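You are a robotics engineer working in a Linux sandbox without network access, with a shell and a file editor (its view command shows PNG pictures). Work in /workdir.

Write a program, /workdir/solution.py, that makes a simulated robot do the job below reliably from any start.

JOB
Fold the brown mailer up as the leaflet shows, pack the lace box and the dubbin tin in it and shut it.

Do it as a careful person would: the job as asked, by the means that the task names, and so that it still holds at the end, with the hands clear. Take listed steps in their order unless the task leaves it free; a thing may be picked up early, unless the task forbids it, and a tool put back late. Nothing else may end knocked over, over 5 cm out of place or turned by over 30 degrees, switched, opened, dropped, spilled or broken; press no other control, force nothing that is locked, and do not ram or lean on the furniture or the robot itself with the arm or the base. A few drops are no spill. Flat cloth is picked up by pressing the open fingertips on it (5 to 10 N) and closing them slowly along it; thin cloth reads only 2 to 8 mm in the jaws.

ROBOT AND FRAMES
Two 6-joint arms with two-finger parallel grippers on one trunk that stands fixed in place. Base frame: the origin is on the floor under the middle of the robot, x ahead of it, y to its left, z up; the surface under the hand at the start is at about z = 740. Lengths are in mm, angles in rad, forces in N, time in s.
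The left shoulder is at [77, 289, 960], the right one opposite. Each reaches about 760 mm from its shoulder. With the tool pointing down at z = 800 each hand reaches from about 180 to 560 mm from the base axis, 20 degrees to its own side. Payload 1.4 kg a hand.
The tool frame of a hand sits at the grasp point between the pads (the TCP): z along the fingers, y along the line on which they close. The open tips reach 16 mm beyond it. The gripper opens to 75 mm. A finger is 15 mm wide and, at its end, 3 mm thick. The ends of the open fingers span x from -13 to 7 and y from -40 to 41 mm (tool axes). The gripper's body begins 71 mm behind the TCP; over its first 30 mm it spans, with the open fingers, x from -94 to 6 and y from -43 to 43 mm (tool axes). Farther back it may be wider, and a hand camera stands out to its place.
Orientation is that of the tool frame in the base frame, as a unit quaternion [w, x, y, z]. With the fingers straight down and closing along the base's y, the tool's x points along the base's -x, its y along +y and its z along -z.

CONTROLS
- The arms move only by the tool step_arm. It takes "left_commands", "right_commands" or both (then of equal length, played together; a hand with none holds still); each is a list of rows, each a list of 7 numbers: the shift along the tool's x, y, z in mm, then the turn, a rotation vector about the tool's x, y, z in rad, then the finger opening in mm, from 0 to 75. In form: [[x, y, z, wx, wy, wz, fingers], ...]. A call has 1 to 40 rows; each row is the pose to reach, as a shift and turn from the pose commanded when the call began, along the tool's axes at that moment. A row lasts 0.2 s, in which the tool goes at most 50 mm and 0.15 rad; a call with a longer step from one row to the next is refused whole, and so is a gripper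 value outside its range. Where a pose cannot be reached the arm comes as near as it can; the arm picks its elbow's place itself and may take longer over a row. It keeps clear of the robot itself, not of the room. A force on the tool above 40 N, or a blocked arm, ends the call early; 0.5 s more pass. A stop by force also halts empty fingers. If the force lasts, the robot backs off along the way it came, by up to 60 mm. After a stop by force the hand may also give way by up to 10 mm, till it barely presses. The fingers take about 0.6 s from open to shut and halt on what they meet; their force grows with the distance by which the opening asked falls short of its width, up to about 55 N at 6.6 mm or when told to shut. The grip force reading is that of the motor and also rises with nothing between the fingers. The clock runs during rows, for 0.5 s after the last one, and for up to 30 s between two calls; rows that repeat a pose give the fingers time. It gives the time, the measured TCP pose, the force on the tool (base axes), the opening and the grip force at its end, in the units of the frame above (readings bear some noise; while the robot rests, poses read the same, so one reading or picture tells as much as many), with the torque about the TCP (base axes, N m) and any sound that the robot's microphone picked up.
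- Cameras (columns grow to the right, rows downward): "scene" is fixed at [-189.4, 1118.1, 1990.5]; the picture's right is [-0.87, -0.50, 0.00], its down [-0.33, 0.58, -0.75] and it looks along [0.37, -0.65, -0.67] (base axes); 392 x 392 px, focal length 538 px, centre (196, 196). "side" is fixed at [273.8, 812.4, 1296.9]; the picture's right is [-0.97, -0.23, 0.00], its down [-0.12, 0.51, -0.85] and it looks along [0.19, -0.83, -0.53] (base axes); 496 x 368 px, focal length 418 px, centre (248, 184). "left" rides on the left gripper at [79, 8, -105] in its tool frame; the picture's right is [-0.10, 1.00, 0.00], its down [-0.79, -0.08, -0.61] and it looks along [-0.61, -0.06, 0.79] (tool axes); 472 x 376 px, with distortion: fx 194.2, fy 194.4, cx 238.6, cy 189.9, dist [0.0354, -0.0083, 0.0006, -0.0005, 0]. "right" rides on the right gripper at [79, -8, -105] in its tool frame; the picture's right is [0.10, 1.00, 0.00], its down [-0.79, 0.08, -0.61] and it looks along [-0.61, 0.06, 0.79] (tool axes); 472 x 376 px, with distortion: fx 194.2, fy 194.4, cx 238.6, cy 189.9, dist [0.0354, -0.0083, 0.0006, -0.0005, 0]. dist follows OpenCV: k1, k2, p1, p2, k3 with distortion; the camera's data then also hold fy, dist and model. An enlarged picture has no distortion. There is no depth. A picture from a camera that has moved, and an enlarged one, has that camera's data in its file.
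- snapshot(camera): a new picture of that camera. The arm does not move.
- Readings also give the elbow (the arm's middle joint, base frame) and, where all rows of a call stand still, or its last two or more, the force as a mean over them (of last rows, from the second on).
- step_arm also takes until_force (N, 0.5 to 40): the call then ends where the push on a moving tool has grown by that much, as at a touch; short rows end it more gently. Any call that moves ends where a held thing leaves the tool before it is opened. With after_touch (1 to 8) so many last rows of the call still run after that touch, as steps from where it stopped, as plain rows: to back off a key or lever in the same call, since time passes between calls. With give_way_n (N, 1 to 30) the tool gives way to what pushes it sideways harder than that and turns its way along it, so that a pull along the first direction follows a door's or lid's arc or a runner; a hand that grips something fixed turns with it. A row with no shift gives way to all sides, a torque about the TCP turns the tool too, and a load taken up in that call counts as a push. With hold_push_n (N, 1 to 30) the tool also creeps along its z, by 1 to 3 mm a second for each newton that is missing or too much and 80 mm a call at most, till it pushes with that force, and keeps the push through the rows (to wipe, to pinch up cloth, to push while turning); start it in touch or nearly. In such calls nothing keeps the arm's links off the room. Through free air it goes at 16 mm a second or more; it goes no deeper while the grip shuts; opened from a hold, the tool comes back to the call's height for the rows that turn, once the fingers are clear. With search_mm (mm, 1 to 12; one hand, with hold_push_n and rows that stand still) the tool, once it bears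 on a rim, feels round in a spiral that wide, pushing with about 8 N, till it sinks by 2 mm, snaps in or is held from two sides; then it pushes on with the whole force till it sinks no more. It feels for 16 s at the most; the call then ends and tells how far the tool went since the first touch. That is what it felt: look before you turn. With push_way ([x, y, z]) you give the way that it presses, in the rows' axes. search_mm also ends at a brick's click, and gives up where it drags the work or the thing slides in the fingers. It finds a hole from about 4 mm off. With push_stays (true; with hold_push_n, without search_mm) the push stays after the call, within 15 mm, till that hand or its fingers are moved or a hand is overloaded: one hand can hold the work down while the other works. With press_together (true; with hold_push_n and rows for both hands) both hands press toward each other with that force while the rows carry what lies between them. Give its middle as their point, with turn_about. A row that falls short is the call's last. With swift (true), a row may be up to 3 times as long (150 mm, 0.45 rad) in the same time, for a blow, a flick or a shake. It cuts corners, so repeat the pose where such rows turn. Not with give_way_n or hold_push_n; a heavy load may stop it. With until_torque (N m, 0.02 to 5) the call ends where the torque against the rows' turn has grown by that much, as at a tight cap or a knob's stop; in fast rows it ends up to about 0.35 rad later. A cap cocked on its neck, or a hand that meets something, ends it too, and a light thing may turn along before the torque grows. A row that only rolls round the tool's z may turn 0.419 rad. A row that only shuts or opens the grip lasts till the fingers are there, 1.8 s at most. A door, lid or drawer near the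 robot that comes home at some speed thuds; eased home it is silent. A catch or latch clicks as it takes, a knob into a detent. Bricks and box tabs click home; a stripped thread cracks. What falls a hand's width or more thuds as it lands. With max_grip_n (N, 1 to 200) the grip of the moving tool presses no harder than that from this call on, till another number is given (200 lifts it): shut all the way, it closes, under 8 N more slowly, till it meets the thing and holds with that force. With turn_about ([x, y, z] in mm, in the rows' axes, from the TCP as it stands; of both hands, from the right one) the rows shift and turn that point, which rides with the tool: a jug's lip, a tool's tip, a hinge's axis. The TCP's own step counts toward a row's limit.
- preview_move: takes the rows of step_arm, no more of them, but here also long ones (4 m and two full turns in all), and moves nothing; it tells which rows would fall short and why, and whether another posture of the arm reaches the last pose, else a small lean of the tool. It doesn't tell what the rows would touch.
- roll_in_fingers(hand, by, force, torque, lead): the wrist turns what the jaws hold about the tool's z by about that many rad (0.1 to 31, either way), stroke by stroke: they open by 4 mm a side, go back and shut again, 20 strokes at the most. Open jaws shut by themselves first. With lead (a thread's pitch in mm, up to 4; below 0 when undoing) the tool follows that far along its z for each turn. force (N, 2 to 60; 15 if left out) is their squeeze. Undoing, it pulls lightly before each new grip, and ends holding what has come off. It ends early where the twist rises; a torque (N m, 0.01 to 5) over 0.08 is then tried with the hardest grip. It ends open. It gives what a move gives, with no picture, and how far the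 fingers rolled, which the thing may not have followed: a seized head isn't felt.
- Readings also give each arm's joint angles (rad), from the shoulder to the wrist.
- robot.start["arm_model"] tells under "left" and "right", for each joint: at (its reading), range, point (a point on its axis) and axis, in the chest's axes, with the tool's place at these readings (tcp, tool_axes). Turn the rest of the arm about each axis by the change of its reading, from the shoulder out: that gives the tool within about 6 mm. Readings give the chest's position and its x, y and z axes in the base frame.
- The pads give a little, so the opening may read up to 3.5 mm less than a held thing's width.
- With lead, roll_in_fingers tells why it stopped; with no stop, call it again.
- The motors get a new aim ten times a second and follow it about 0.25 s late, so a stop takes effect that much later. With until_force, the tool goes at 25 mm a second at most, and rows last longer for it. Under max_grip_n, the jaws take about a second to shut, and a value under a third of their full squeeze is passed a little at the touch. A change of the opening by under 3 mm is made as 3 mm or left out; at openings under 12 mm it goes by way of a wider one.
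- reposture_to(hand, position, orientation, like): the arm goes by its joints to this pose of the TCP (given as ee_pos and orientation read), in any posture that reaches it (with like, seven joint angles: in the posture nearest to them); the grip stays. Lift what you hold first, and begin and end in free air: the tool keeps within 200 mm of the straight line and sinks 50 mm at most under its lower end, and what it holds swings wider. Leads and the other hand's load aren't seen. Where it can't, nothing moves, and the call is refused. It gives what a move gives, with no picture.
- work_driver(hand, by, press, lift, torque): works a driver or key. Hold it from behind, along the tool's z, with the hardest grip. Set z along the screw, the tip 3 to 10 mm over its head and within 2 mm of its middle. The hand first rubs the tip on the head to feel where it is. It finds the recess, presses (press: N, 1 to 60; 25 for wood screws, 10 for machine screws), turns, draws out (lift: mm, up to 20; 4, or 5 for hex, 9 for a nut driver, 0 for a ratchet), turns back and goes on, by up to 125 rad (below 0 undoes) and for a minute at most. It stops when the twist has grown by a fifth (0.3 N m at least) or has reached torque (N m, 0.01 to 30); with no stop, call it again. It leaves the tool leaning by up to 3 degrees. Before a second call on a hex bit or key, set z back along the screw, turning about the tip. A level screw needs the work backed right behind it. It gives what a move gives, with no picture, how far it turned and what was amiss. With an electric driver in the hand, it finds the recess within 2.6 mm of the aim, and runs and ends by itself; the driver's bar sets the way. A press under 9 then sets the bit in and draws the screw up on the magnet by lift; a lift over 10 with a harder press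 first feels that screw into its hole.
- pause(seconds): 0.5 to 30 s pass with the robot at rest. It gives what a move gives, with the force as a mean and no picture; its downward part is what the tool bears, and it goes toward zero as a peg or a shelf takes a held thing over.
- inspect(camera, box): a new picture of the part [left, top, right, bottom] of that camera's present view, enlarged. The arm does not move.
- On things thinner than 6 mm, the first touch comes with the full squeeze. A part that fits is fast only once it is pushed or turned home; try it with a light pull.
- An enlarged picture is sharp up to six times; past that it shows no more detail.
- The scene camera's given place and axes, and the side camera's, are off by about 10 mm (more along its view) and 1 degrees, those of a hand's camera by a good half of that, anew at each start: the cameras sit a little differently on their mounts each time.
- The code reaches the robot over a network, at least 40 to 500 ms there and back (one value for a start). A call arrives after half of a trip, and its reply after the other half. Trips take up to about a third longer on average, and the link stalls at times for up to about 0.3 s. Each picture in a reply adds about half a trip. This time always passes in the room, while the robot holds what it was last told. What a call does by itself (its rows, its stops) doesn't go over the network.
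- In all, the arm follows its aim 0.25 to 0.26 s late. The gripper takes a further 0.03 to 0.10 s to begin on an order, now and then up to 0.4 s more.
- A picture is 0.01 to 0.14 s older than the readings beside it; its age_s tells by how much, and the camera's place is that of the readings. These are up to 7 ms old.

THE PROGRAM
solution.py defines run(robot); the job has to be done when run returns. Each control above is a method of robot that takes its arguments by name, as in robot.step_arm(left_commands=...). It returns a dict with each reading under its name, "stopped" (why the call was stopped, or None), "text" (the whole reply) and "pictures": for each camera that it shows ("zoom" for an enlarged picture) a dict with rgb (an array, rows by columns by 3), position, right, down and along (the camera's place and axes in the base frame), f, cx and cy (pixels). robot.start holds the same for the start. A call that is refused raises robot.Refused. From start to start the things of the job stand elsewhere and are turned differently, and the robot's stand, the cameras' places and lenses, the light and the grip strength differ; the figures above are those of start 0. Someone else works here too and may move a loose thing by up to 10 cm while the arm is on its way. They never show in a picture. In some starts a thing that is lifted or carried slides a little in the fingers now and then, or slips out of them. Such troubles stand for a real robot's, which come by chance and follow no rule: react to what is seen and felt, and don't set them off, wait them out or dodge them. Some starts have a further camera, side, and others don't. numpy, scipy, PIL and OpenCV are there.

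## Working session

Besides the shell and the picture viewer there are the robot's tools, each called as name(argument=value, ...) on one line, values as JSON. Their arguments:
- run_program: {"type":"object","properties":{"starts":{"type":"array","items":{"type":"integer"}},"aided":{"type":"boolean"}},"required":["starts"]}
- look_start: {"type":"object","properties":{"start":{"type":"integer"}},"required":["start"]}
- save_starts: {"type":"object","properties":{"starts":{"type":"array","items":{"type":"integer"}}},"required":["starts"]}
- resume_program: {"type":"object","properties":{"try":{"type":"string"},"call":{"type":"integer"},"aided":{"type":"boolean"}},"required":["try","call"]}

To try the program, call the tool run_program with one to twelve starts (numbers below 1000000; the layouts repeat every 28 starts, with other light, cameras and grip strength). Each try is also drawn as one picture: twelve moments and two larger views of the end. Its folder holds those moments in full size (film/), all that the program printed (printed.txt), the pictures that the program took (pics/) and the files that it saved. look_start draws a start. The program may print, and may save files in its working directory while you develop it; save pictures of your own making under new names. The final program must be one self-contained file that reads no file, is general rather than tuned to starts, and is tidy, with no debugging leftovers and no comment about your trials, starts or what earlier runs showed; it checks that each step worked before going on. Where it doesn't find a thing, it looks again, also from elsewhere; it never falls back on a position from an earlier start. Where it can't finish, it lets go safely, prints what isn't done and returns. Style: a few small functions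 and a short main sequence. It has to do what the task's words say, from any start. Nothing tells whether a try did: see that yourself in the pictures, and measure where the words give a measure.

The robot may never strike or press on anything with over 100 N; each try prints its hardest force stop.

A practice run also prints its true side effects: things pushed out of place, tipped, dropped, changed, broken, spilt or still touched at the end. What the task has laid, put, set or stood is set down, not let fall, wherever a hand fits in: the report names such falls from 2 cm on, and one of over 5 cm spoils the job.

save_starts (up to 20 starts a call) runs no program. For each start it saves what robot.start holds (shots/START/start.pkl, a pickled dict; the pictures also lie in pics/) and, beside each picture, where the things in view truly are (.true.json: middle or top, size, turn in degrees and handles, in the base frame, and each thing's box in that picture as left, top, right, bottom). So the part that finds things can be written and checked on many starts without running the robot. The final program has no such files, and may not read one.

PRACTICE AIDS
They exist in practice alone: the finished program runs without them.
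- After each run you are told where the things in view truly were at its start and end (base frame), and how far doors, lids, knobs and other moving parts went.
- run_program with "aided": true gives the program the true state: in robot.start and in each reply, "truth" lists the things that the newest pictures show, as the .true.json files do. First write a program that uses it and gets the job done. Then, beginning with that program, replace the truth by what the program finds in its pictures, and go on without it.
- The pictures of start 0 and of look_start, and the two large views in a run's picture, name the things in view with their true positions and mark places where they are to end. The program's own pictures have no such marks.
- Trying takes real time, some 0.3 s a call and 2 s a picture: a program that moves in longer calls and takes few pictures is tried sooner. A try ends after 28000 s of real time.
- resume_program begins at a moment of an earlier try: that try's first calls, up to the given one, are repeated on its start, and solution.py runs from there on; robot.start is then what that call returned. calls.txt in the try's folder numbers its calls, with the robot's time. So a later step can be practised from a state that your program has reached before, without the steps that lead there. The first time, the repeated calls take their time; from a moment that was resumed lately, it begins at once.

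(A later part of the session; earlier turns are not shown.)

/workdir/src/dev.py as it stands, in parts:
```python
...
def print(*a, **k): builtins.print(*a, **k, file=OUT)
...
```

View /workdir/runs/081_start100/film.png

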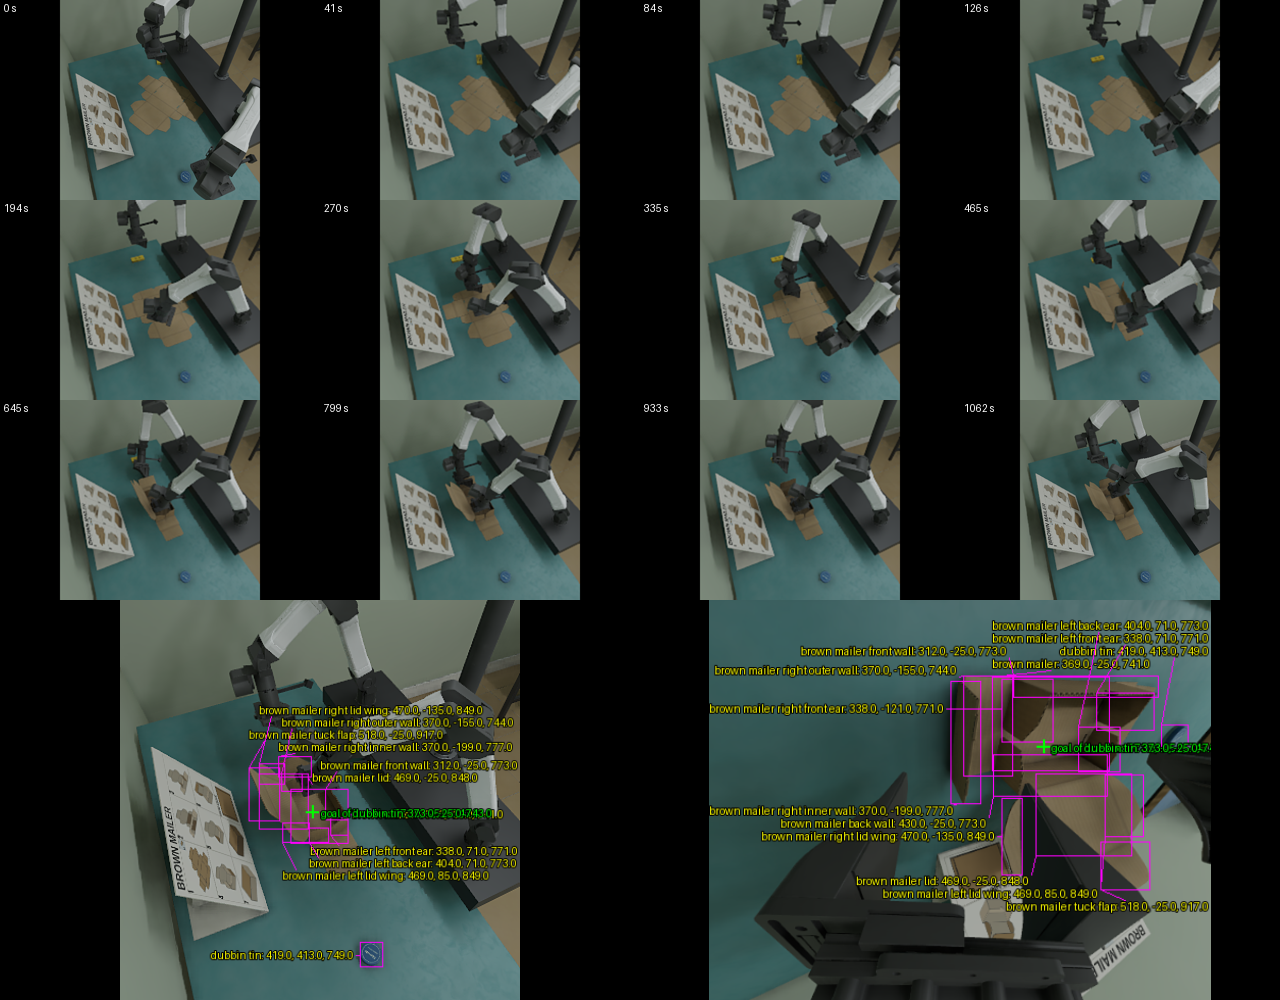

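```bash
cd /workdir && awk '$1>=290{printf "%s:%s%s ", $1, int($2), substr($4,2,1)=="n"?"P":""}' runs/081_start100/calls.txt | fold -w 220; echo; ls runs/081_start100/pics | grep png | tail -60 | tr '\n' ' '; cat runs/081_start100/pics/$(ls runs/081_start100/pics | grep json | tail -1) | head -c 900; cat last.py
```

```text
290:596 291:596P 292:598 293:600 294:601 295:605 296:607 297:609 298:611 299:613 300:615 301:615P 302:619 303:623 304:626 305:630 306:633 307:636 308:638 309:640 310:641 311:643 312:644 313:646 314:649 315:650 316:652 31
7:653 318:654 319:655 320:656 321:657 322:658 323:659 324:660 325:661 326:663 327:664 328:665 329:666 330:667 331:668 332:671 333:672 334:674 335:675 336:677 337:681 338:682 339:683P 340:683P 341:686 342:688 343:689 344:
690 345:691 346:692 347:693 348:694 349:695 350:697 351:698P 352:700 353:702 354:703 355:706 356:709 357:712 358:714 359:714P 360:716 361:718 362:719 363:722 364:724 365:726 366:728 367:729P 368:731 369:733 370:734 371:7
38 372:740 373:743 374:745 375:745P 376:747 377:749 378:750 379:753 380:755 381:757 382:759 383:759P 384:762 385:764 386:765 387:768 388:770 389:773 390:775 391:776P 392:778 393:779 394:781 395:783 396:785 397:788 398:79
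0 399:790P 400:792 401:794 402:795 403:799 404:801 405:804 406:806 407:806P 408:809 409:810 410:812 411:814 412:816 413:819 414:821 415:821P 416:825 417:828 418:832 419:836 420:839 421:842 422:844 423:846 424:847 425:849
 426:851 427:853 428:854 429:855 430:856 431:857 432:858 433:859 434:860 435:861 436:862 437:863 438:864 439:866 440:867 441:868 442:869 443:870 444:871 445:872 446:873 447:876 448:877 449:879 450:881 451:882 452:886 453
:887 454:888P 455:888P 456:891 457:893 458:894 459:895 460:896 461:897 462:898 463:899 464:900 465:902 466:903P 467:905 468:907 469:908 470:912 471:914 472:917 473:918 474:919P 475:921 476:923 477:924 478:926 479:929 480
:931 481:933 482:933P 483:935 484:937 485:939 486:942 487:944 488:947 489:949 490:949P 491:951 492:953 493:954 494:957 495:959 496:962 497:964 498:964P 499:966 500:968 501:970 502:973 503:975 504:978 505:980 506:980P 507
:983 508:984 509:986 510:988 511:991 512:993 513:995 514:995P 515:998 516:999 517:1001 518:1004 519:1006 520:1009 521:1011 522:1011P 523:1014 524:1015 525:1017 526:1019 527:1021 528:1024 529:1026 530:1026P 531:1029 532:1
031 533:1032 534:1035 535:1037 536:1040 537:1042 538:1043P 539:1045 540:1047 541:1048 542:1051 543:1053 544:1055 545:1057 546:1059 547:1060 548:1062 
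087_right.png 092_left.png 093_right.png 099_left.png 100_right.png 104_left.png 106_left.png 108_left.png 111_left.png 113_left.png 115_left.png 118_left.png 120_left.png 124_right.png 126_right.png 129_right.png 131_right.png 133_right.png 135_right.png 138_right.png 140_right.png 158_right.png 170_right.png 188_left.png 199_left.png 235_left.png 236_right.png 264_left.png 265_right.png 274_left.png 275_right.png 298_left.png 299_right.png 321_left.png 323_right.png 335_right.png 346_right.png 386_left.png 387_right.png 398_right.png 406_right.png 415_right.png 423_right.png 432_right.png 440_right.png 448_right.png 457_right.png 465_right.png 506_left.png 507_right.png 518_right.png 526_right.png 534_right.png 543_right.png 551_right.png 559_right.png 568_right.png 576_right.png 584_right.png 593_right.png {"position": [245.0, -293.3, 882.1], "right": [-0.1254, 0.8131, 0.5684], "down": [0.5608, -0.4144, 0.7167], "along": [0.8184, 0.4086, -0.4041], "f": 194.2, "cx": 238.6, "cy": 189.9, "fy": 194.4, "dist": [0.0354, -0.0083, 0.0006, -0.0005, 0], "model": "radial", "age_s": 0.044}import glob,pickle,cv2,numpy as np
def last(k=-1): return sorted(glob.glob('/workdir/runs/*'))[k]
def log(d=None): return pickle.load(open((d or last())+'/log.pkl','rb'))
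def grid(ims,nc,out='/workdir/v/a.png',sc=1):
    ims=[cv2.resize(i,None,fx=sc,fy=sc,interpolation=cv2.INTER_CUBIC if sc>1 else cv2.INTER_AREA) for i in ims]
    H=max(i.shape[0] for i in ims); W=max(i.shape[1] for i in ims); nr=(len(ims)+nc-1)//nc
    o=np.zeros((nr*H,nc*W,3),np.uint8)
    for k,im in enumerate(ims): o[k//nc*H:k//nc*H+im.shape[0],k%nc*W:k%nc*W+im.shape[1]]=im
    cv2.imwrite(out,o)
if __name__=='__main__':
    import sys
    d=last() if len(sys.argv)<5 else glob.glob(f'/workdir/runs/{sys.argv[4]}*')[0]
    fs=[f for f in sorted(glob.glob(d+'/pics/*.png')) if '/000_' not in f and any(k in f.split('/')[-1] for k in sys.argv[1].split(','))]
    ims=[]
    for f in fs:
        im=cv2.imread(f); im=np.clip(im.astype(float)*1.35,0,255).astype(np.uint8); cv2.putText(im,f.split('/')[-1][:-4],(3,16),0,.55,(0,255,255),1); ims.append(im)
    grid(ims,int(sys.argv[2]),sc=float(sys.argv[3])); print(d,len(ims))
```

```bash
cd /workdir && python3 last.py 323_r,335_r,346_r,387_r,398_r,406_r,465_r,507_r,593_r 3 0.9 081_start100
```

```text
/workdir/runs/081_start100 9
```

View /workdir/v/a.png

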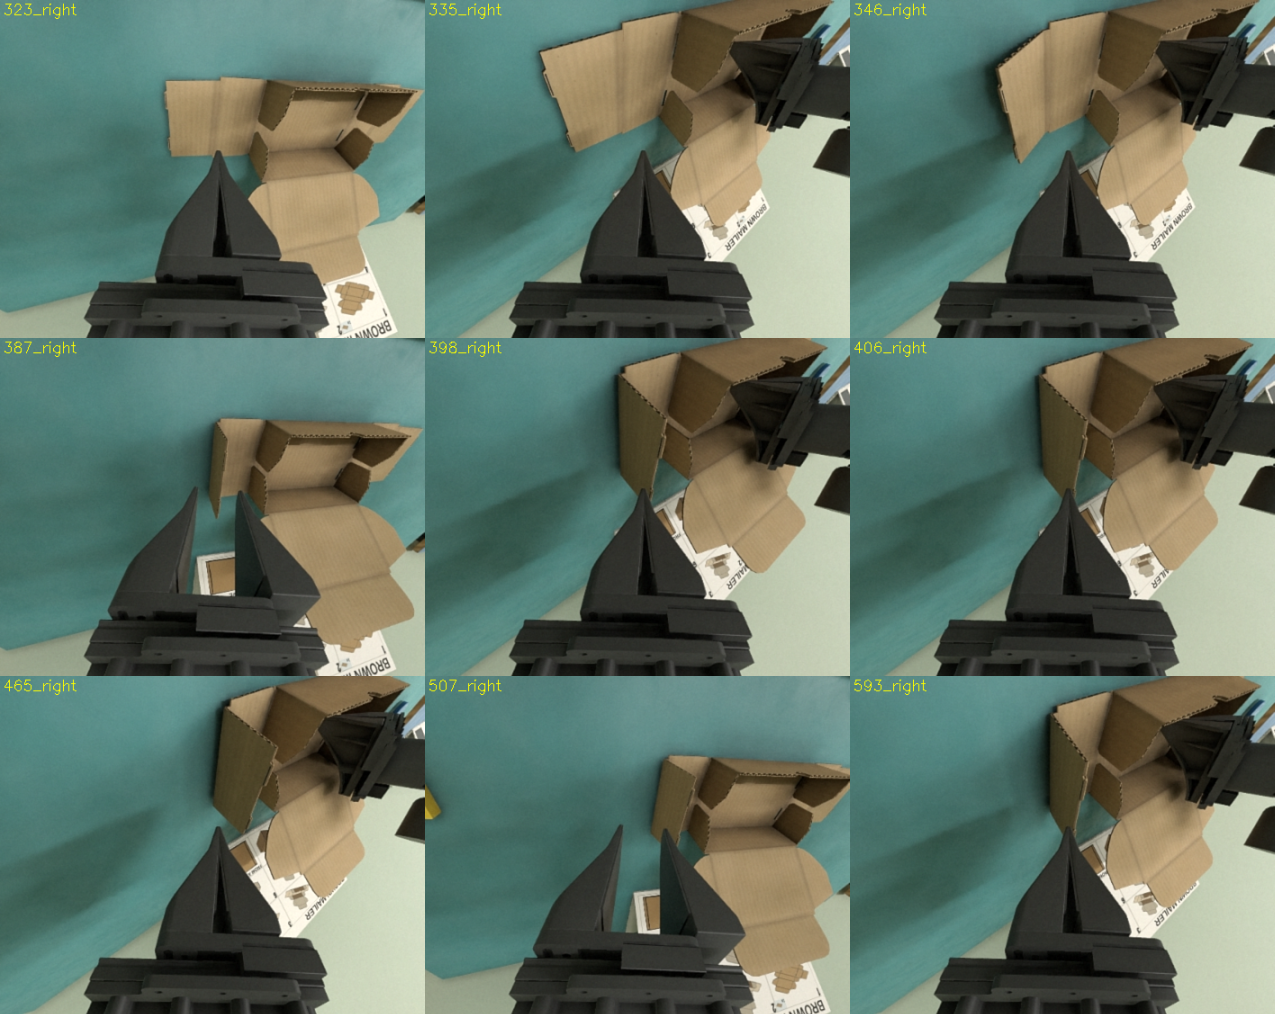

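```bash
cd /workdir && awk '$1>=330{printf "%s:%s%s ", $1, int($2), substr($4,2,1)=="n"?"P":""}' runs/081_start108/calls.txt | fold -w 220; echo; ls runs/081_start108/pics | grep png | tail -32 | tr '\n' ' '; cat sides.py; python3 sides.py 076; python3 sides.py 071
```

```text
330:621 331:622 332:623 333:623 334:624 335:625 336:626 337:627 338:628 339:628 340:629 341:631 342:631 343:632 344:634 345:634 346:635 347:636 348:637 349:638 350:641 351:644 352:645 353:647 354:648 355:650 356:651 357:
654 358:656 359:658 360:661 361:662 362:666 363:667 364:671 365:672 366:672P 367:673P 368:675 369:677 370:678 371:679 372:680 373:681 374:681 375:682 376:683 377:684 378:685 379:687 380:687P 381:689 382:690 383:692 384:6
95 385:697 386:699 387:700 388:702 389:704 390:704P 391:706 392:708 393:709 394:711 395:713 396:716 397:718 398:718P 399:719 400:721 401:722 402:723 403:724 404:726 405:729 406:730 407:731 408:732 409:733 410:734 411:735
 412:736 413:740 414:741 415:741P 416:742P 417:744 418:746 419:747 420:748 421:749 422:750 423:751 424:751 425:755 426:758 427:761 428:765 429:768 430:770 431:773 432:777 433:779 434:780 435:781 436:782 437:782 438:783 4
39:784 440:785 441:786 442:788 443:791 444:793 445:793P 446:793P 447:796 448:798 449:799 450:800 451:801 452:801 453:802 454:803 455:806 456:809 457:813 458:816 459:819 460:821 461:824 462:828 463:830 464:831 465:832 466
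:833 467:834 468:835 469:836 470:836 471:837 472:838 473:840 474:841 475:845 476:846 477:846P 478:847P 479:849 480:851 481:852 482:853 483:854 484:855 485:856 486:856 487:860 488:863 489:866 490:870 491:873 492:875 493:8
78 494:882 495:883 496:885 497:886 498:886 499:887 500:888 501:889 502:890 503:891 504:892 505:893 506:894 507:896 508:900 509:901 510:901P 511:901P 512:904 513:906 514:907 515:908 516:909 517:909 518:910 519:911 520:915
 521:918 522:921 523:924 524:927 525:930 526:932 527:936 528:938 529:940 530:940 531:941 532:942 533:943 534:944 535:945 536:945 537:947 538:949 539:950 540:954 541:955 542:956P 543:956P 544:958 545:959 546:960 547:961 
158_right.png 176_right.png 187_right.png 206_left.png 218_left.png 254_left.png 255_right.png 285_left.png 286_right.png 294_left.png 295_right.png 319_left.png 320_right.png 341_left.png 342_right.png 353_right.png 363_right.png 414_left.png 415_right.png 428_left.png 439_left.png 447_left.png 465_left.png 466_right.png 496_left.png 497_right.png 529_left.png 530_right.png 563_left.png 564_right.png 596_left.png 597_right.png import re,sys,glob
for d in sorted(glob.glob('runs/065_*')+glob.glob('runs/071_*')+[x for a in sys.argv[1:] for x in glob.glob('runs/'+a+'_*')]):
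    if sys.argv[1:] and not any(a in d for a in sys.argv[1:]): continue
    try: L=open(d+'/out.txt').read().split('\n')
    except: continue
    on=False; cur=''; n=0
    for l in L:
        if l.startswith('== '): on='lock_sides' in l
        if not on: continue
        s=l.strip()
        g=lambda k:(re.search(r'\b'+k+r'=(-?\d+)',l) or [0,'.'])[1]
        if s.startswith('arc'):
            v=[float(x) for x in re.findall(r'-?\d+\.?\d*',s)]
            import math
            cur+=f' a{v[0]:.0f}:{math.degrees(math.atan2(v[3]+4,v[1]-165)):.0f}/{math.hypot(v[3]+4,v[1]-165):.0f}'
        elif s.startswith('seen') and '{}' not in s:
            k='r' if "'ri'" in s else 'l'
            cur+=' seen'+re.search(r"i': (-?\d+)",s)[1]+f"(t{g(k+'iw')})"
        elif s.startswith('side up'): cur+=f" up[{g(k+'iw')},{g(k+'wt')},{g(k+'ow')}]"
        elif s.startswith('jaw 70 19'): cur+=f" roll[{g(k+'iw')},{g(k+'wt')}]"
        elif s.startswith('pinched') and ' g8' in s or s.startswith('pinched') and ' g9' in s: cur+=f" p{g(k+'wt')}"
        elif s.startswith('side ') and 'clicks' in s:
            n+=1
            if n<3: print(d[5:].replace('start',''),k,cur,s[5:7])
            cur=''
076_25 r  a18:16/64 a36:31/64 a54:48/65 seen10(t13) a18:32/45 seen14(t14) up[19,5,64] roll[58,98] p74 2 
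076_25 l  a18:18/65 a36:34/65 a54:68/52 seen18(t17) up[24,7,64] roll[56,99] p71 2 
076_28 r  a18:17/64 a36:32/65 a54:68/49 seen18(t17) up[23,8,63] roll[58,98] p74 2 
076_28 l  a18:17/63 a36:33/64 a54:66/49 seen19(t16) up[22,6,63] roll[57,98] p69 2 
076_29 r  a18:16/64 a36:33/65 a54:68/49 seen18(t17) up[21,6,62] roll[56,99] p69 2 
076_29 l  a18:18/65 a36:33/66 a54:47/66 seen12(t12) up[18,5,63] roll[58,99] p77 2 
076_30 r  a18:17/63 a36:33/64 a54:50/65 seen11(t13) up[20,6,65] roll[57,98] p70 2 
076_30 l  a18:17/64 a36:32/65 a54:48/66 seen12(t12) up[18,5,64] roll[57,99] p70 2 
076_31 r  a18:17/63 a36:33/64 a54:48/65 seen11(t13) up[19,5,64] roll[58,98] p70 2 
076_31 l  a18:19/64 a36:33/65 a54:65/53 seen27(t22) up[32,9,60] roll[55,98] p73 2 
076_33 r  a18:16/60 a36:34/61 a54:65/50 seen16(t16) up[22,6,65] roll[54,99] p70 2 
076_33 l  a18:16/64 a36:32/65 a54:48/65 seen13(t12) up[18,5,61] roll[60,99] p70 2 
076_38 r  a18:16/63 a36:32/64 a54:71/49 seen19(t18) up[25,7,63] roll[56,98] p76 2 
076_38 l  a18:17/64 a36:34/66 a54:72/49 seen23(t17) up[23,9,62] roll[59,98] p71 2 
076_42 r  a18:17/63 a36:32/64 a54:66/50 seen17(t19) up[26,5,64] roll[55,98] p69 2 
076_42 l  a18:18/65 a36:34/65 a54:50/66 seen12(t13) up[20,5,63] roll[56,99] p70 2 
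076_43 r  a18:16/62 a36:37/56 a54:69/48 seen17(t13) up[19,10,63] roll[60,98] p74 2 
076_43 l  a18:17/65 a36:32/66 a54:69/48 seen18(t15) up[21,9,63] roll[59,98] p70 2 
076_44 r  a18:15/65 a36:31/66 a54:69/49 seen17(t12) up[16,9,64] roll[55,99] p69 2 
076_44 l  a18:18/64 a36:33/65 a54:62/51 seen17(t14) up[19,9,63] roll[56,99] p69 2 
076_45 r  a18:13/61 a36:30/62 a54:73/44 seen28(t25) up[31,5,67] roll[55,98] p72 2 
076_45 l  a18:16/64 a36:31/65 a54:47/65 seen10(t12) a18:31/47 seen13(t13) up[17,5,64] roll[58,98] p74 2 
076_50 r  a18:16/63 a36:32/64 a54:64/49 seen19(t19) up[27,6,61] roll[60,98] p75 2 
076_50 l  a18:19/63 a36:36/64 a54:52/65 seen12(t14) up[20,5,64] roll[55,99] p70 2 
071_10 r  a18:16/64 a36:32/65 a54:71/48 seen19(t16) up[26,11,63] roll[57,99] p72 2 
071_10 l  a18:17/65 a36:32/65 a54:50/65 seen14(t14) up[24,7,64] roll[58,98] p69 2 
071_10 r  a18:16/64 a36:32/65 a54:71/48 seen19(t16) up[26,11,63] roll[57,99] p72 2 
071_10 l  a18:17/65 a36:32/65 a54:50/65 seen14(t14) up[24,7,64] roll[58,98] p69 2 
071_11 r  a18:17/64 a36:33/65 a54:48/66 seen11(t13) up[23,7,65] roll[56,98] p69 2 
071_11 l  a18:17/64 a36:48/47 seen16(t10) up[17,11,65] roll[59,98] p70 2 
071_11 r  a18:17/64 a36:33/65 a54:48/66 seen11(t13) up[23,7,65] roll[56,98] p69 2 
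071_11 l  a18:17/64 a36:48/47 seen16(t10) up[17,11,65] roll[59,98] p70 2 
071_12 r  a18:17/63 a36:32/64 a54:62/51 seen19(t20) up[34,8,61] roll[57,98] p70 2 
071_12 l  a18:18/62 a36:35/63 a54:49/64 seen11(t12) up[22,7,66] roll[56,99] p70 2 
071_12 r  a18:17/63 a36:32/64 a54:62/51 seen19(t20) up[34,8,61] roll[57,98] p70 2 
071_12 l  a18:18/62 a36:35/63 a54:49/64 seen11(t12) up[22,7,66] roll[56,99] p70 2 
071_13 r  a18:16/63 a36:31/65 a54:49/65 seen11(t14) up[24,7,65] roll[57,99] p70 2 
071_13 l  a18:18/64 a36:34/65 a54:67/50 seen19(t17) up[29,9,63] roll[57,98] p70 2 
071_13 r  a18:16/63 a36:31/65 a54:49/65 seen11(t14) up[24,7,65] roll[57,99] p70 2 
071_13 l  a18:18/64 a36:34/65 a54:67/50 seen19(t17) up[29,9,63] roll[57,98] p70 2 
071_14 r  a18:16/63 a36:32/63 a54:65/51 seen26(t24) up[42,10,57] roll[140,12] p56 0 
071_14 r  roll[109,43] p57 0 
071_14 r  a18:16/63 a36:32/63 a54:65/51 seen26(t24) up[42,10,57] roll[140,12] p56 0 
071_14 r  roll[109,43] p57 0 
071_18 r  a18:16/64 a36:32/64 a54:48/64 seen9(t12) a18:34/46 seen14(t14) up[22,7,66] roll[59,98] p73 2 
071_18 l  a18:17/64 a36:46/50 seen14(t10) up[17,11,67] roll[56,99] p73 2 
071_18 r  a18:16/64 a36:32/64 a54:48/64 seen9(t12) a18:34/46 seen14(t14) up[22,7,66] roll[59,98] p73 2 
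071_18 l  a18:17/64 a36:46/50 seen14(t10) up[17,11,67] roll[56,99] p73 2 
071_19 r  a18:19/62 a36:35/63 a54:51/64 seen12(t14) up[24,7,65] roll[56,98] p71 2 
071_19 l  a18:18/64 a36:33/65 a54:49/66 seen10(t12) a18:31/51 seen14(t14) up[22,7,65] roll[55,98] p69 2 
071_19 r  a18:19/62 a36:35/63 a54:51/64 seen12(t14) up[24,7,65] roll[56,98] p71 2 
071_19 l  a18:18/64 a36:33/65 a54:49/66 seen10(t12) a18:31/51 seen14(t14) up[22,7,65] roll[55,98] p69 2 
071_20 r  a18:17/63 a36:32/63 a54:66/49 seen16(t15) up[25,9,63] roll[58,98] p70 2 
071_20 l  a18:17/65 a36:32/65 a54:48/66 seen10(t11) a18:34/48 seen15(t13) up[20,7,66] roll[58,99] p70 2 
071_20 r  a18:17/63 a36:32/63 a54:66/49 seen16(t15) up[25,9,63] roll[58,98] p70 2 
071_20 l  a18:17/65 a36:32/65 a54:48/66 seen10(t11) a18:34/48 seen15(t13) up[20,7,66] roll[58,99] p70 2 
071_23 r  a18:18/64 a36:33/65 a54:49/65 seen10(t12) a18:32/47 seen16(t14) up[22,7,66] roll[57,98] p73 2 
071_23 l  a18:16/64 a36:32/64 a54:69/48 seen22(t12) up[20,11,64] roll[58,99] p70 2 
071_23 r  a18:18/64 a36:33/65 a54:49/65 seen10(t12) a18:32/47 seen16(t14) up[22,7,66] roll[57,98] p73 2 
071_23 l  a18:16/64 a36:32/64 a54:69/48 seen22(t12) up[20,11,64] roll[58,99] p70 2 
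071_4 r  a18:17/64 a36:50/44 seen14(t8) up[13,14,66] roll[56,99] p69 2 
071_4 l  a18:17/63 a36:33/64 a54:50/65 seen10(t13) a18:33/47 seen15(t15) up[24,7,64] roll[56,98] p76 2 
071_4 r  a18:17/64 a36:50/44 seen14(t8) up[13,14,66] roll[56,99] p69 2 
071_4 l  a18:17/63 a36:33/64 a54:50/65 seen10(t13) a18:33/47 seen15(t15) up[24,7,64] roll[56,98] p76 2 
071_6 r  a18:17/64 a36:38/55 a54:72/48 seen20(t12) up[20,18,62] roll[55,98] p70 2 
071_6 l  a18:17/65 a36:33/66 a54:48/66 seen12(t12) up[22,7,66] roll[60,98] p70 2 
071_6 r  a18:17/64 a36:38/55 a54:72/48 seen20(t12) up[20,18,62] roll[55,98] p70 2 
071_6 l  a18:17/65 a36:33/66 a54:48/66 seen12(t12) up[22,7,66] roll[60,98] p70 2 
071_7 r  a18:15/63 a36:32/65 a54:46/65 seen7(t10) a18:31/48 seen12(t12) up[19,7,67] roll[55,99] p69 2 
071_7 l  a18:15/65 a36:30/65 a54:62/52 seen27(t23) up[40,10,58] roll[55,98] p70 2 
071_7 r  a18:15/63 a36:32/65 a54:46/65 seen7(t10) a18:31/48 seen12(t12) up[19,7,67] roll[55,99] p69 2 
071_7 l  a18:15/65 a36:30/65 a54:62/52 seen27(t23) up[40,10,58] roll[55,98] p70 2 
```

```bash
cd /workdir && python3 last.py 414_l,428_l,439_l,447_l,465_l,466_r,496_l,529_l,596_l 3 0.9 081_start108
```

```text
/workdir/runs/081_start108 9
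```

View /workdir/v/a.png

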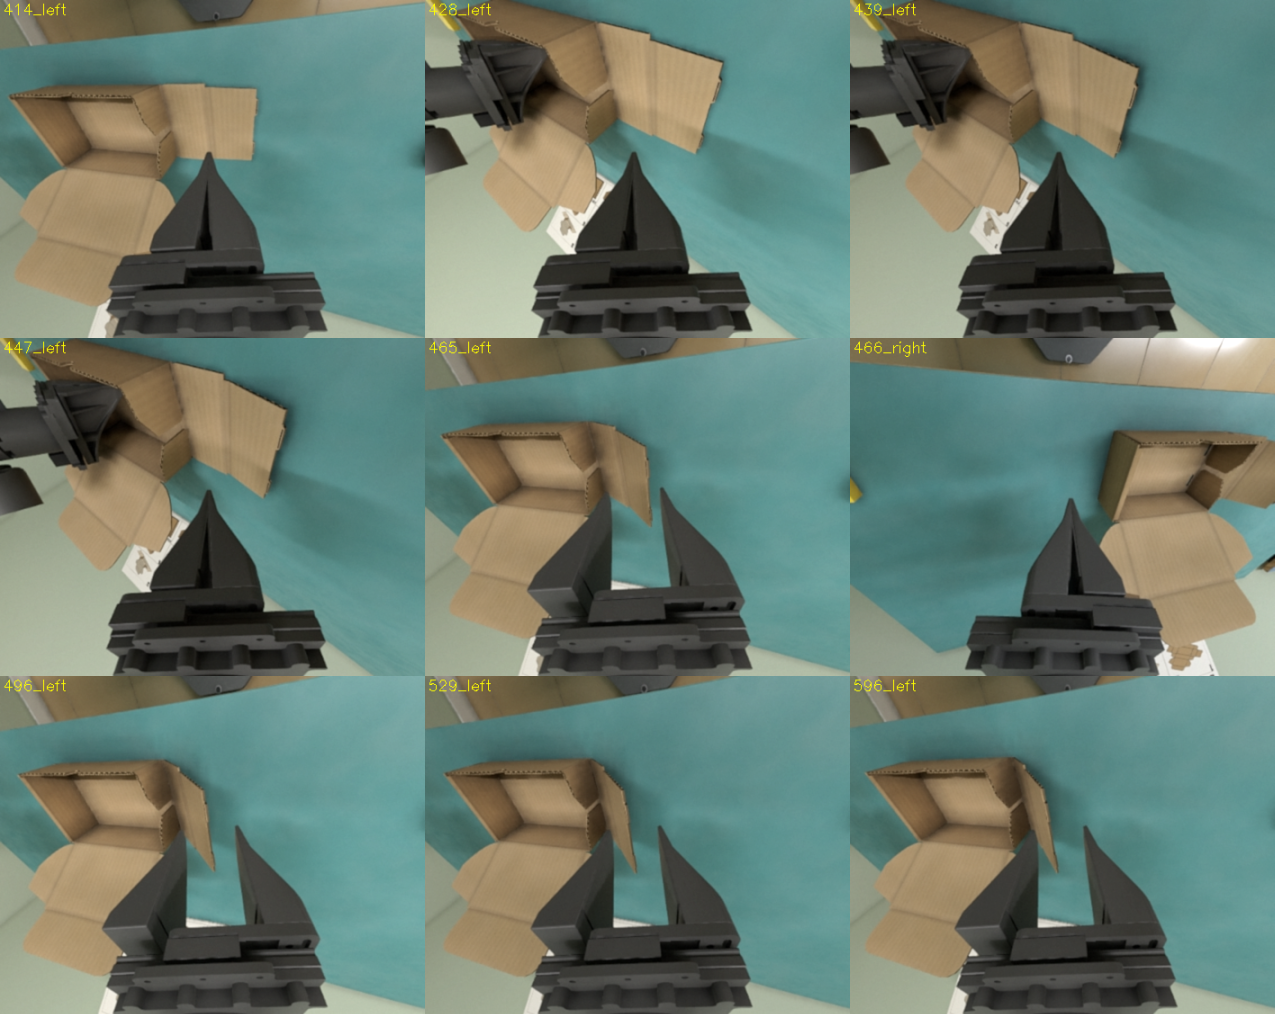

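```bash
cd /workdir && python3 - <<'E'
import re
for run, a, b in (('081_start108', 378, 416), ('081_start108', 290, 366), ('081_start103', 370, 450), ('081_start101', 290, 480)):
    L = [l.split() for l in open(f'runs/{run}/calls.txt')]
    t = [float(l[1]) for l in L]
    print(run, ' '.join((f'[{k+1}P]' if L[k][3] == 'snapshot' else f'{t[k]-t[k-1]:.1f}') for k in range(a - 1, b)))
E
grep -B14 -A22 'side up' runs/076_start44/out.txt | head -48 | sed -E 's/ [lr][bf]e=[0-9]+//g; s/M\[[^]]*\],[^ ]*//' | cut -c1-130
```

```text
081_start108 0.8 2.2 [380P] 1.9 1.6 1.2 3.4 2.0 1.8 1.6 2.0 2.0 [390P] 2.0 1.6 1.2 2.2 2.0 2.1 2.1 [398P] 1.4 1.4 1.2 1.4 1.3 1.4 3.2 0.8 1.0 1.0 0.8 1.0 1.4 1.4 3.6 1.3 [415P] [416P]
081_start108 3.4 2.6 4.2 7.2 3.4 3.8 3.2 [297P] [298P] 2.6 1.8 1.1 0.8 0.8 0.8 0.8 0.8 2.2 [308P] 1.9 1.6 1.2 3.2 2.0 1.8 1.6 2.1 1.8 [318P] 3.9 3.1 3.3 3.6 3.0 2.6 2.4 1.4 3.8 0.8 1.2 1.0 0.8 1.0 0.9 0.7 0.8 0.8 1.0 0.9 0.8 0.8 1.3 0.8 1.0 1.2 0.8 1.0 0.8 0.8 1.0 2.6 3.0 1.8 1.3 1.8 1.6 1.4 2.2 2.4 2.4 2.4 1.6 3.6 1.1 3.9 1.3 [366P]
081_start103 2.0 1.9 1.4 2.1 2.1 [375P] 2.1 1.7 1.2 2.3 2.1 2.0 2.1 [383P] 1.5 1.5 3.8 0.9 1.2 0.9 1.0 1.1 0.8 0.9 1.1 0.8 0.8 1.1 0.9 0.8 0.8 1.4 0.9 1.2 2.0 0.9 0.8 1.1 0.8 0.9 1.0 2.5 3.7 1.4 1.4 2.1 1.6 1.5 2.3 2.2 2.5 2.4 1.7 3.9 1.2 3.9 1.4 [427P] [428P] 2.7 1.8 1.3 1.0 1.1 1.0 1.1 1.0 1.1 4.5 1.8 1.5 0.8 0.9 1.2 1.3 0.8 0.9 1.2 1.1 1.2 5.7
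081_start101 1.0 0.9 1.0 1.0 8.6 2.2 2.5 1.8 [298P] [299P] 2.1 1.8 3.6 5.0 1.4 1.4 4.3 [307P] [308P] 2.6 1.8 1.2 0.8 0.8 1.0 0.8 0.8 0.8 0.8 0.8 4.0 4.0 6.6 3.4 2.4 4.0 7.2 3.4 4.0 3.2 [330P] [331P] 2.7 1.8 1.2 1.0 1.0 1.0 1.0 1.0 0.9 4.2 4.0 6.6 3.6 2.7 4.0 7.2 3.4 3.8 3.2 [351P] [352P] 2.8 1.8 1.1 1.0 1.0 1.0 1.0 1.0 1.0 2.2 [363P] 1.9 1.6 1.2 3.5 2.2 1.8 1.6 2.2 1.8 [373P] 2.0 1.7 1.2 2.4 2.0 2.4 2.0 [381P] 3.9 2.4 1.5 3.0 3.6 3.0 2.4 2.4 1.4 3.8 1.3 1.1 0.9 1.0 0.9 0.8 0.8 1.0 0.8 0.8 1.1 0.8 0.7 0.8 1.4 0.8 0.8 1.7 0.8 1.2 1.2 0.8 0.8 0.9 2.4 3.2 1.8 1.4 1.4 1.8 1.4 1.4 1.4 2.4 1.6 1.3 2.3 2.2 2.4 2.4 3.4 1.2 3.8 1.4 [436P] [437P] 2.6 1.8 1.2 0.8 0.8 0.8 0.8 0.8 0.9 2.2 [448P] 2.0 1.6 1.2 3.4 2.0 1.8 1.6 2.0 2.0 [458P] 2.0 1.6 1.2 2.0 2.0 2.2 2.0 [466P] 1.4 1.4 4.0 1.3 1.2 0.7 0.8 1.0 1.0 0.8 0.8 1.0 0.8 1.0
   shows right front ear [-3674  -130   -60]
   shows right back ear [-2392 -2069 -1263]
== lock_sides 286 554 cpu 23
  seen #298 [373.4  -5.9] -89.0 {} | true  bw=76 fw=85 l=-35
  low -6 -3.5 #302 [230.5 -16.7  -3.6] F [-17.3   0.7  -5.5] g75  bw=76 fw=85 l=-35
   arc 18 [227.5 -17.6  12.9] [-13.2   1.8  -1.5]
   arc 36 [221.4 -17.1  30. ] [-11.7   1.2  -3.3]
   arc 54 [182.6 -12.2  41.8] [-3.3  1.6 -1.1]
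  seen #308 [374.1  -5.3] -89.0 {'ri': 17} | true  bw=76 fw=85 l=-35 riw=12 rwt=5
nudge #310 [ 72.2 -61.1  44.9] F [ 0.1  1.1 -0.6] g0  bw=76 fw=91 l=-35 riw=12 rwt=5
nudged #311 [170.4 -92.3 109.4] F [0.8 0.1 0.5] g0  bw=76 fw=91 l=-35 riw=12 rwt=5
nudge #313 [125.2 103.5 118.9] F [-2.1 -2.5  1.1] g0  bw=92 fw=91 l=-26 rlw=5 tf=8
nudged #314 [189.  133.6 134.5] F [0.6 2.1 0.2] g0  bw=92 fw=91 l=-29 rlw=1
STOP 317 stopped in row 3 (right hand): the force on the tool passed its limit at 40 N (the readings are from after the stop); the
side up #319 [132.8  -8.   68. ] F [-0.9 -0.2  0.9] g40  bw=88 fw=91 riw=16 rlw=1 row=64 rwt=9
jaw 112 77 lag[-1.3 -0.   6.8] #321 [111.3 -10.7  75.9] F [-0.8  0.7  0.6] g40  bw=88 fw=91 riw=14 rlw=1 row=80 rwt=8
jaw 98 77 lag[-1.3 -0.   6.8] #322 [ 98.5 -11.5  75.7] F [-1.2  1.8 -0.8] g40  bw=88 fw=91 riw=14 rlw=1 row=90 rwt=8
jaw 89 76 lag[-9.4  1.3 12. ] #325 [ 92.  -10.6  72.6] F [-7.   1.8 -2.2] g40  bw=88 fw=91 riw=24 rlw=1 row=90 rwt=26
jaw 82 72 lag[-3.  -0.2  9.8] #328 [82.6 -9.8 69.1] F [-0.9 -0.6 -1.6] g40  bw=88 fw=91 riw=20 rlw=1 row=90 rwt=58
jaw 77 65 lag[-3.  -0.2  9.8] #329 [ 77.9 -10.2  64.5] F [-1.4 -0.1 -1.3] g40  bw=88 fw=91 riw=22 rlw=1 row=90 rwt=71
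jaw 73 58 lag[-1.9  0.1  7.9] #331 [72.9 -9.7 58.8] F [-0.9  0.3 -3.4] g40  bw=88 fw=91 riw=24 rlw=1 row=90 rwt=81
jaw 71 51 lag[-1.9  0.1  7.9] #332 [ 70.  -10.3  52.4] F [-1.   0.1 -3.6] g37  bw=88 fw=91 riw=24 rlw=1 row=90 rwt=91
jaw 71 43 lag[-1.9  0.1  7.9] #333 [ 71.2 -10.6  43.3] F [-0.4  1.  -2.6] g33  bw=88 fw=91 riw=33 rlw=1 row=90 rwt=99
jaw 73 34 lag[1.2 0.9 5.5] #336 [71.5 -9.  34.6] F [-0.4  0.7 -3.9] g30  bw=88 fw=91 riw=45 rlw=1 row=90 rwt=99
jaw 72 26 lag[ 9.1 -4.7  4.1] #339 [68.9 -6.5 26.3] F [ 3.6 -1.5  0.2] g33  bw=88 fw=91 riw=50 rlw=1 row=90 rwt=99
jaw 70 19 lag[ 9.1 -4.7  4.1] #340 [70.6 -8.4 20.6] F [ 1.1  0.1 -2.1] g36  bw=88 fw=91 riw=55 rlw=1 row=90 rwt=99
pinched #341 [ 97.7 -10.5  18.8] F [-3.1  5.2 -8.2] g8  bw=86 fw=91 riw=111 rlw=1 row=90 rwt=69
grip 200 22 #342 [ 97.1 -11.4  16.4] F [ -2.9   4.  -30.3] g8  bw=86 fw=91 riw=111 rlw=1 row=90 rwt=69
  # 343 heard: click, click
grip 26 22 #343 [ 97.3 -10.5  15.4] F [ -2.2   2.5 -27.5] g9  bw=86 fw=91 riw=100 rlw=1 row=90 rwt=80
press 0 #348 [75.8 -0.  54.9] F [-0.4  1.2 -1.1] g0  bw=88 fw=91 l=-30 riw=99 rlw=1 row=90 rwt=80
press 10 #349 [75.3  1.5 55.8] F [-0.2 -1.3 -8.9] g0  bw=88 fw=91 l=-30 riw=99 rlw=1 row=90 rwt=81
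press 20 #350 [75.6  1.  54.8] F [  1.5  -1.  -15.6] g0  bw=88 fw=91 l=-30 riw=89 rlw=1 row=90 rwt=91
side 2 clicks #352 [199.7  -8.1 125.5] F [-0.8  0.4  1.6] g0  bw=88 fw=91 l=-30 riw=88 row=90 rwt=91
  survey [374.2  -5. ] -89.2 [('lid', -33)] 0.01 #356  riw=88 rlw=1 row=90 rwt=91
   shows right outer [-5485 -3717 -1571]
  seen #363 [372.9  -4.5] -89.8 {} | true  bw=88 fw=91 riw=88 row=90 rwt=91
  low -6 -2.6 #367 [229.2 -18.1  -1.3] F [-15.5   1.1   0.6] g75  bw=88 fw=91 low=1 riw=88 row=90 rwt=91
   arc 18 [226.2 -17.3  15.3] [-12.3   0.9  -1.7]
   arc 36 [219.6 -17.8  31.3] [-10.8   0.7  -3.6]
   arc 54 [188.7 -10.8  41.1] [-2.8  0.7 -0.2]
  seen #373 [373.3  -4.7] -89.7 {'li': 17} | true  bw=88 fw=91 liw=14 lwt=4 riw=88 row=90 rwt=91
side up #377 [132.  -10.5  72.4] F [-1.7  0.1  0.2] g40  bw=88 fw=91 liw=19 low=63 lwt=9 riw=88 row=90 rwt=91
jaw 112 77 lag[-2.4 -0.3  2.2] #379 [113.1 -10.3  75.8] F [-0.9  0.2  1.1] g40  bw=88 fw=91 liw=17 low=78 lwt=8 riw=88 row=90 rwt=
jaw 98 77 lag[-2.4 -0.3  2.2] #380 [ 99.1 -12.4  77. ] F [-0.8  0.5 -0.8] g40  bw=88 fw=91 liw=17 low=88 lwt=8 riw=88 row=90 rwt=9
jaw 89 76 lag[-8.2  7.8  7.9] #383 [ 91.  -14.   73.2] F [-7.2  2.5 -3.8] g40  bw=88 fw=91 liw=26 low=90 lwt=22 riw=88 row=90 rwt=
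jaw 82 72 lag[-5.2  4.2  4.9] #386 [ 82.3 -11.3  69.7] F [-2.6  1.2 -2.7] g40  bw=88 fw=91 liw=25 low=90 lwt=52 riw=88 row=90 rwt=
jaw 77 65 lag[-5.2  4.2  4.9] #387 [ 75.7 -10.8  65.4] F [-1.7  1.7 -4. ] g40  bw=88 fw=91 liw=25 low=90 lwt=68 riw=88 row=90 rwt=
```

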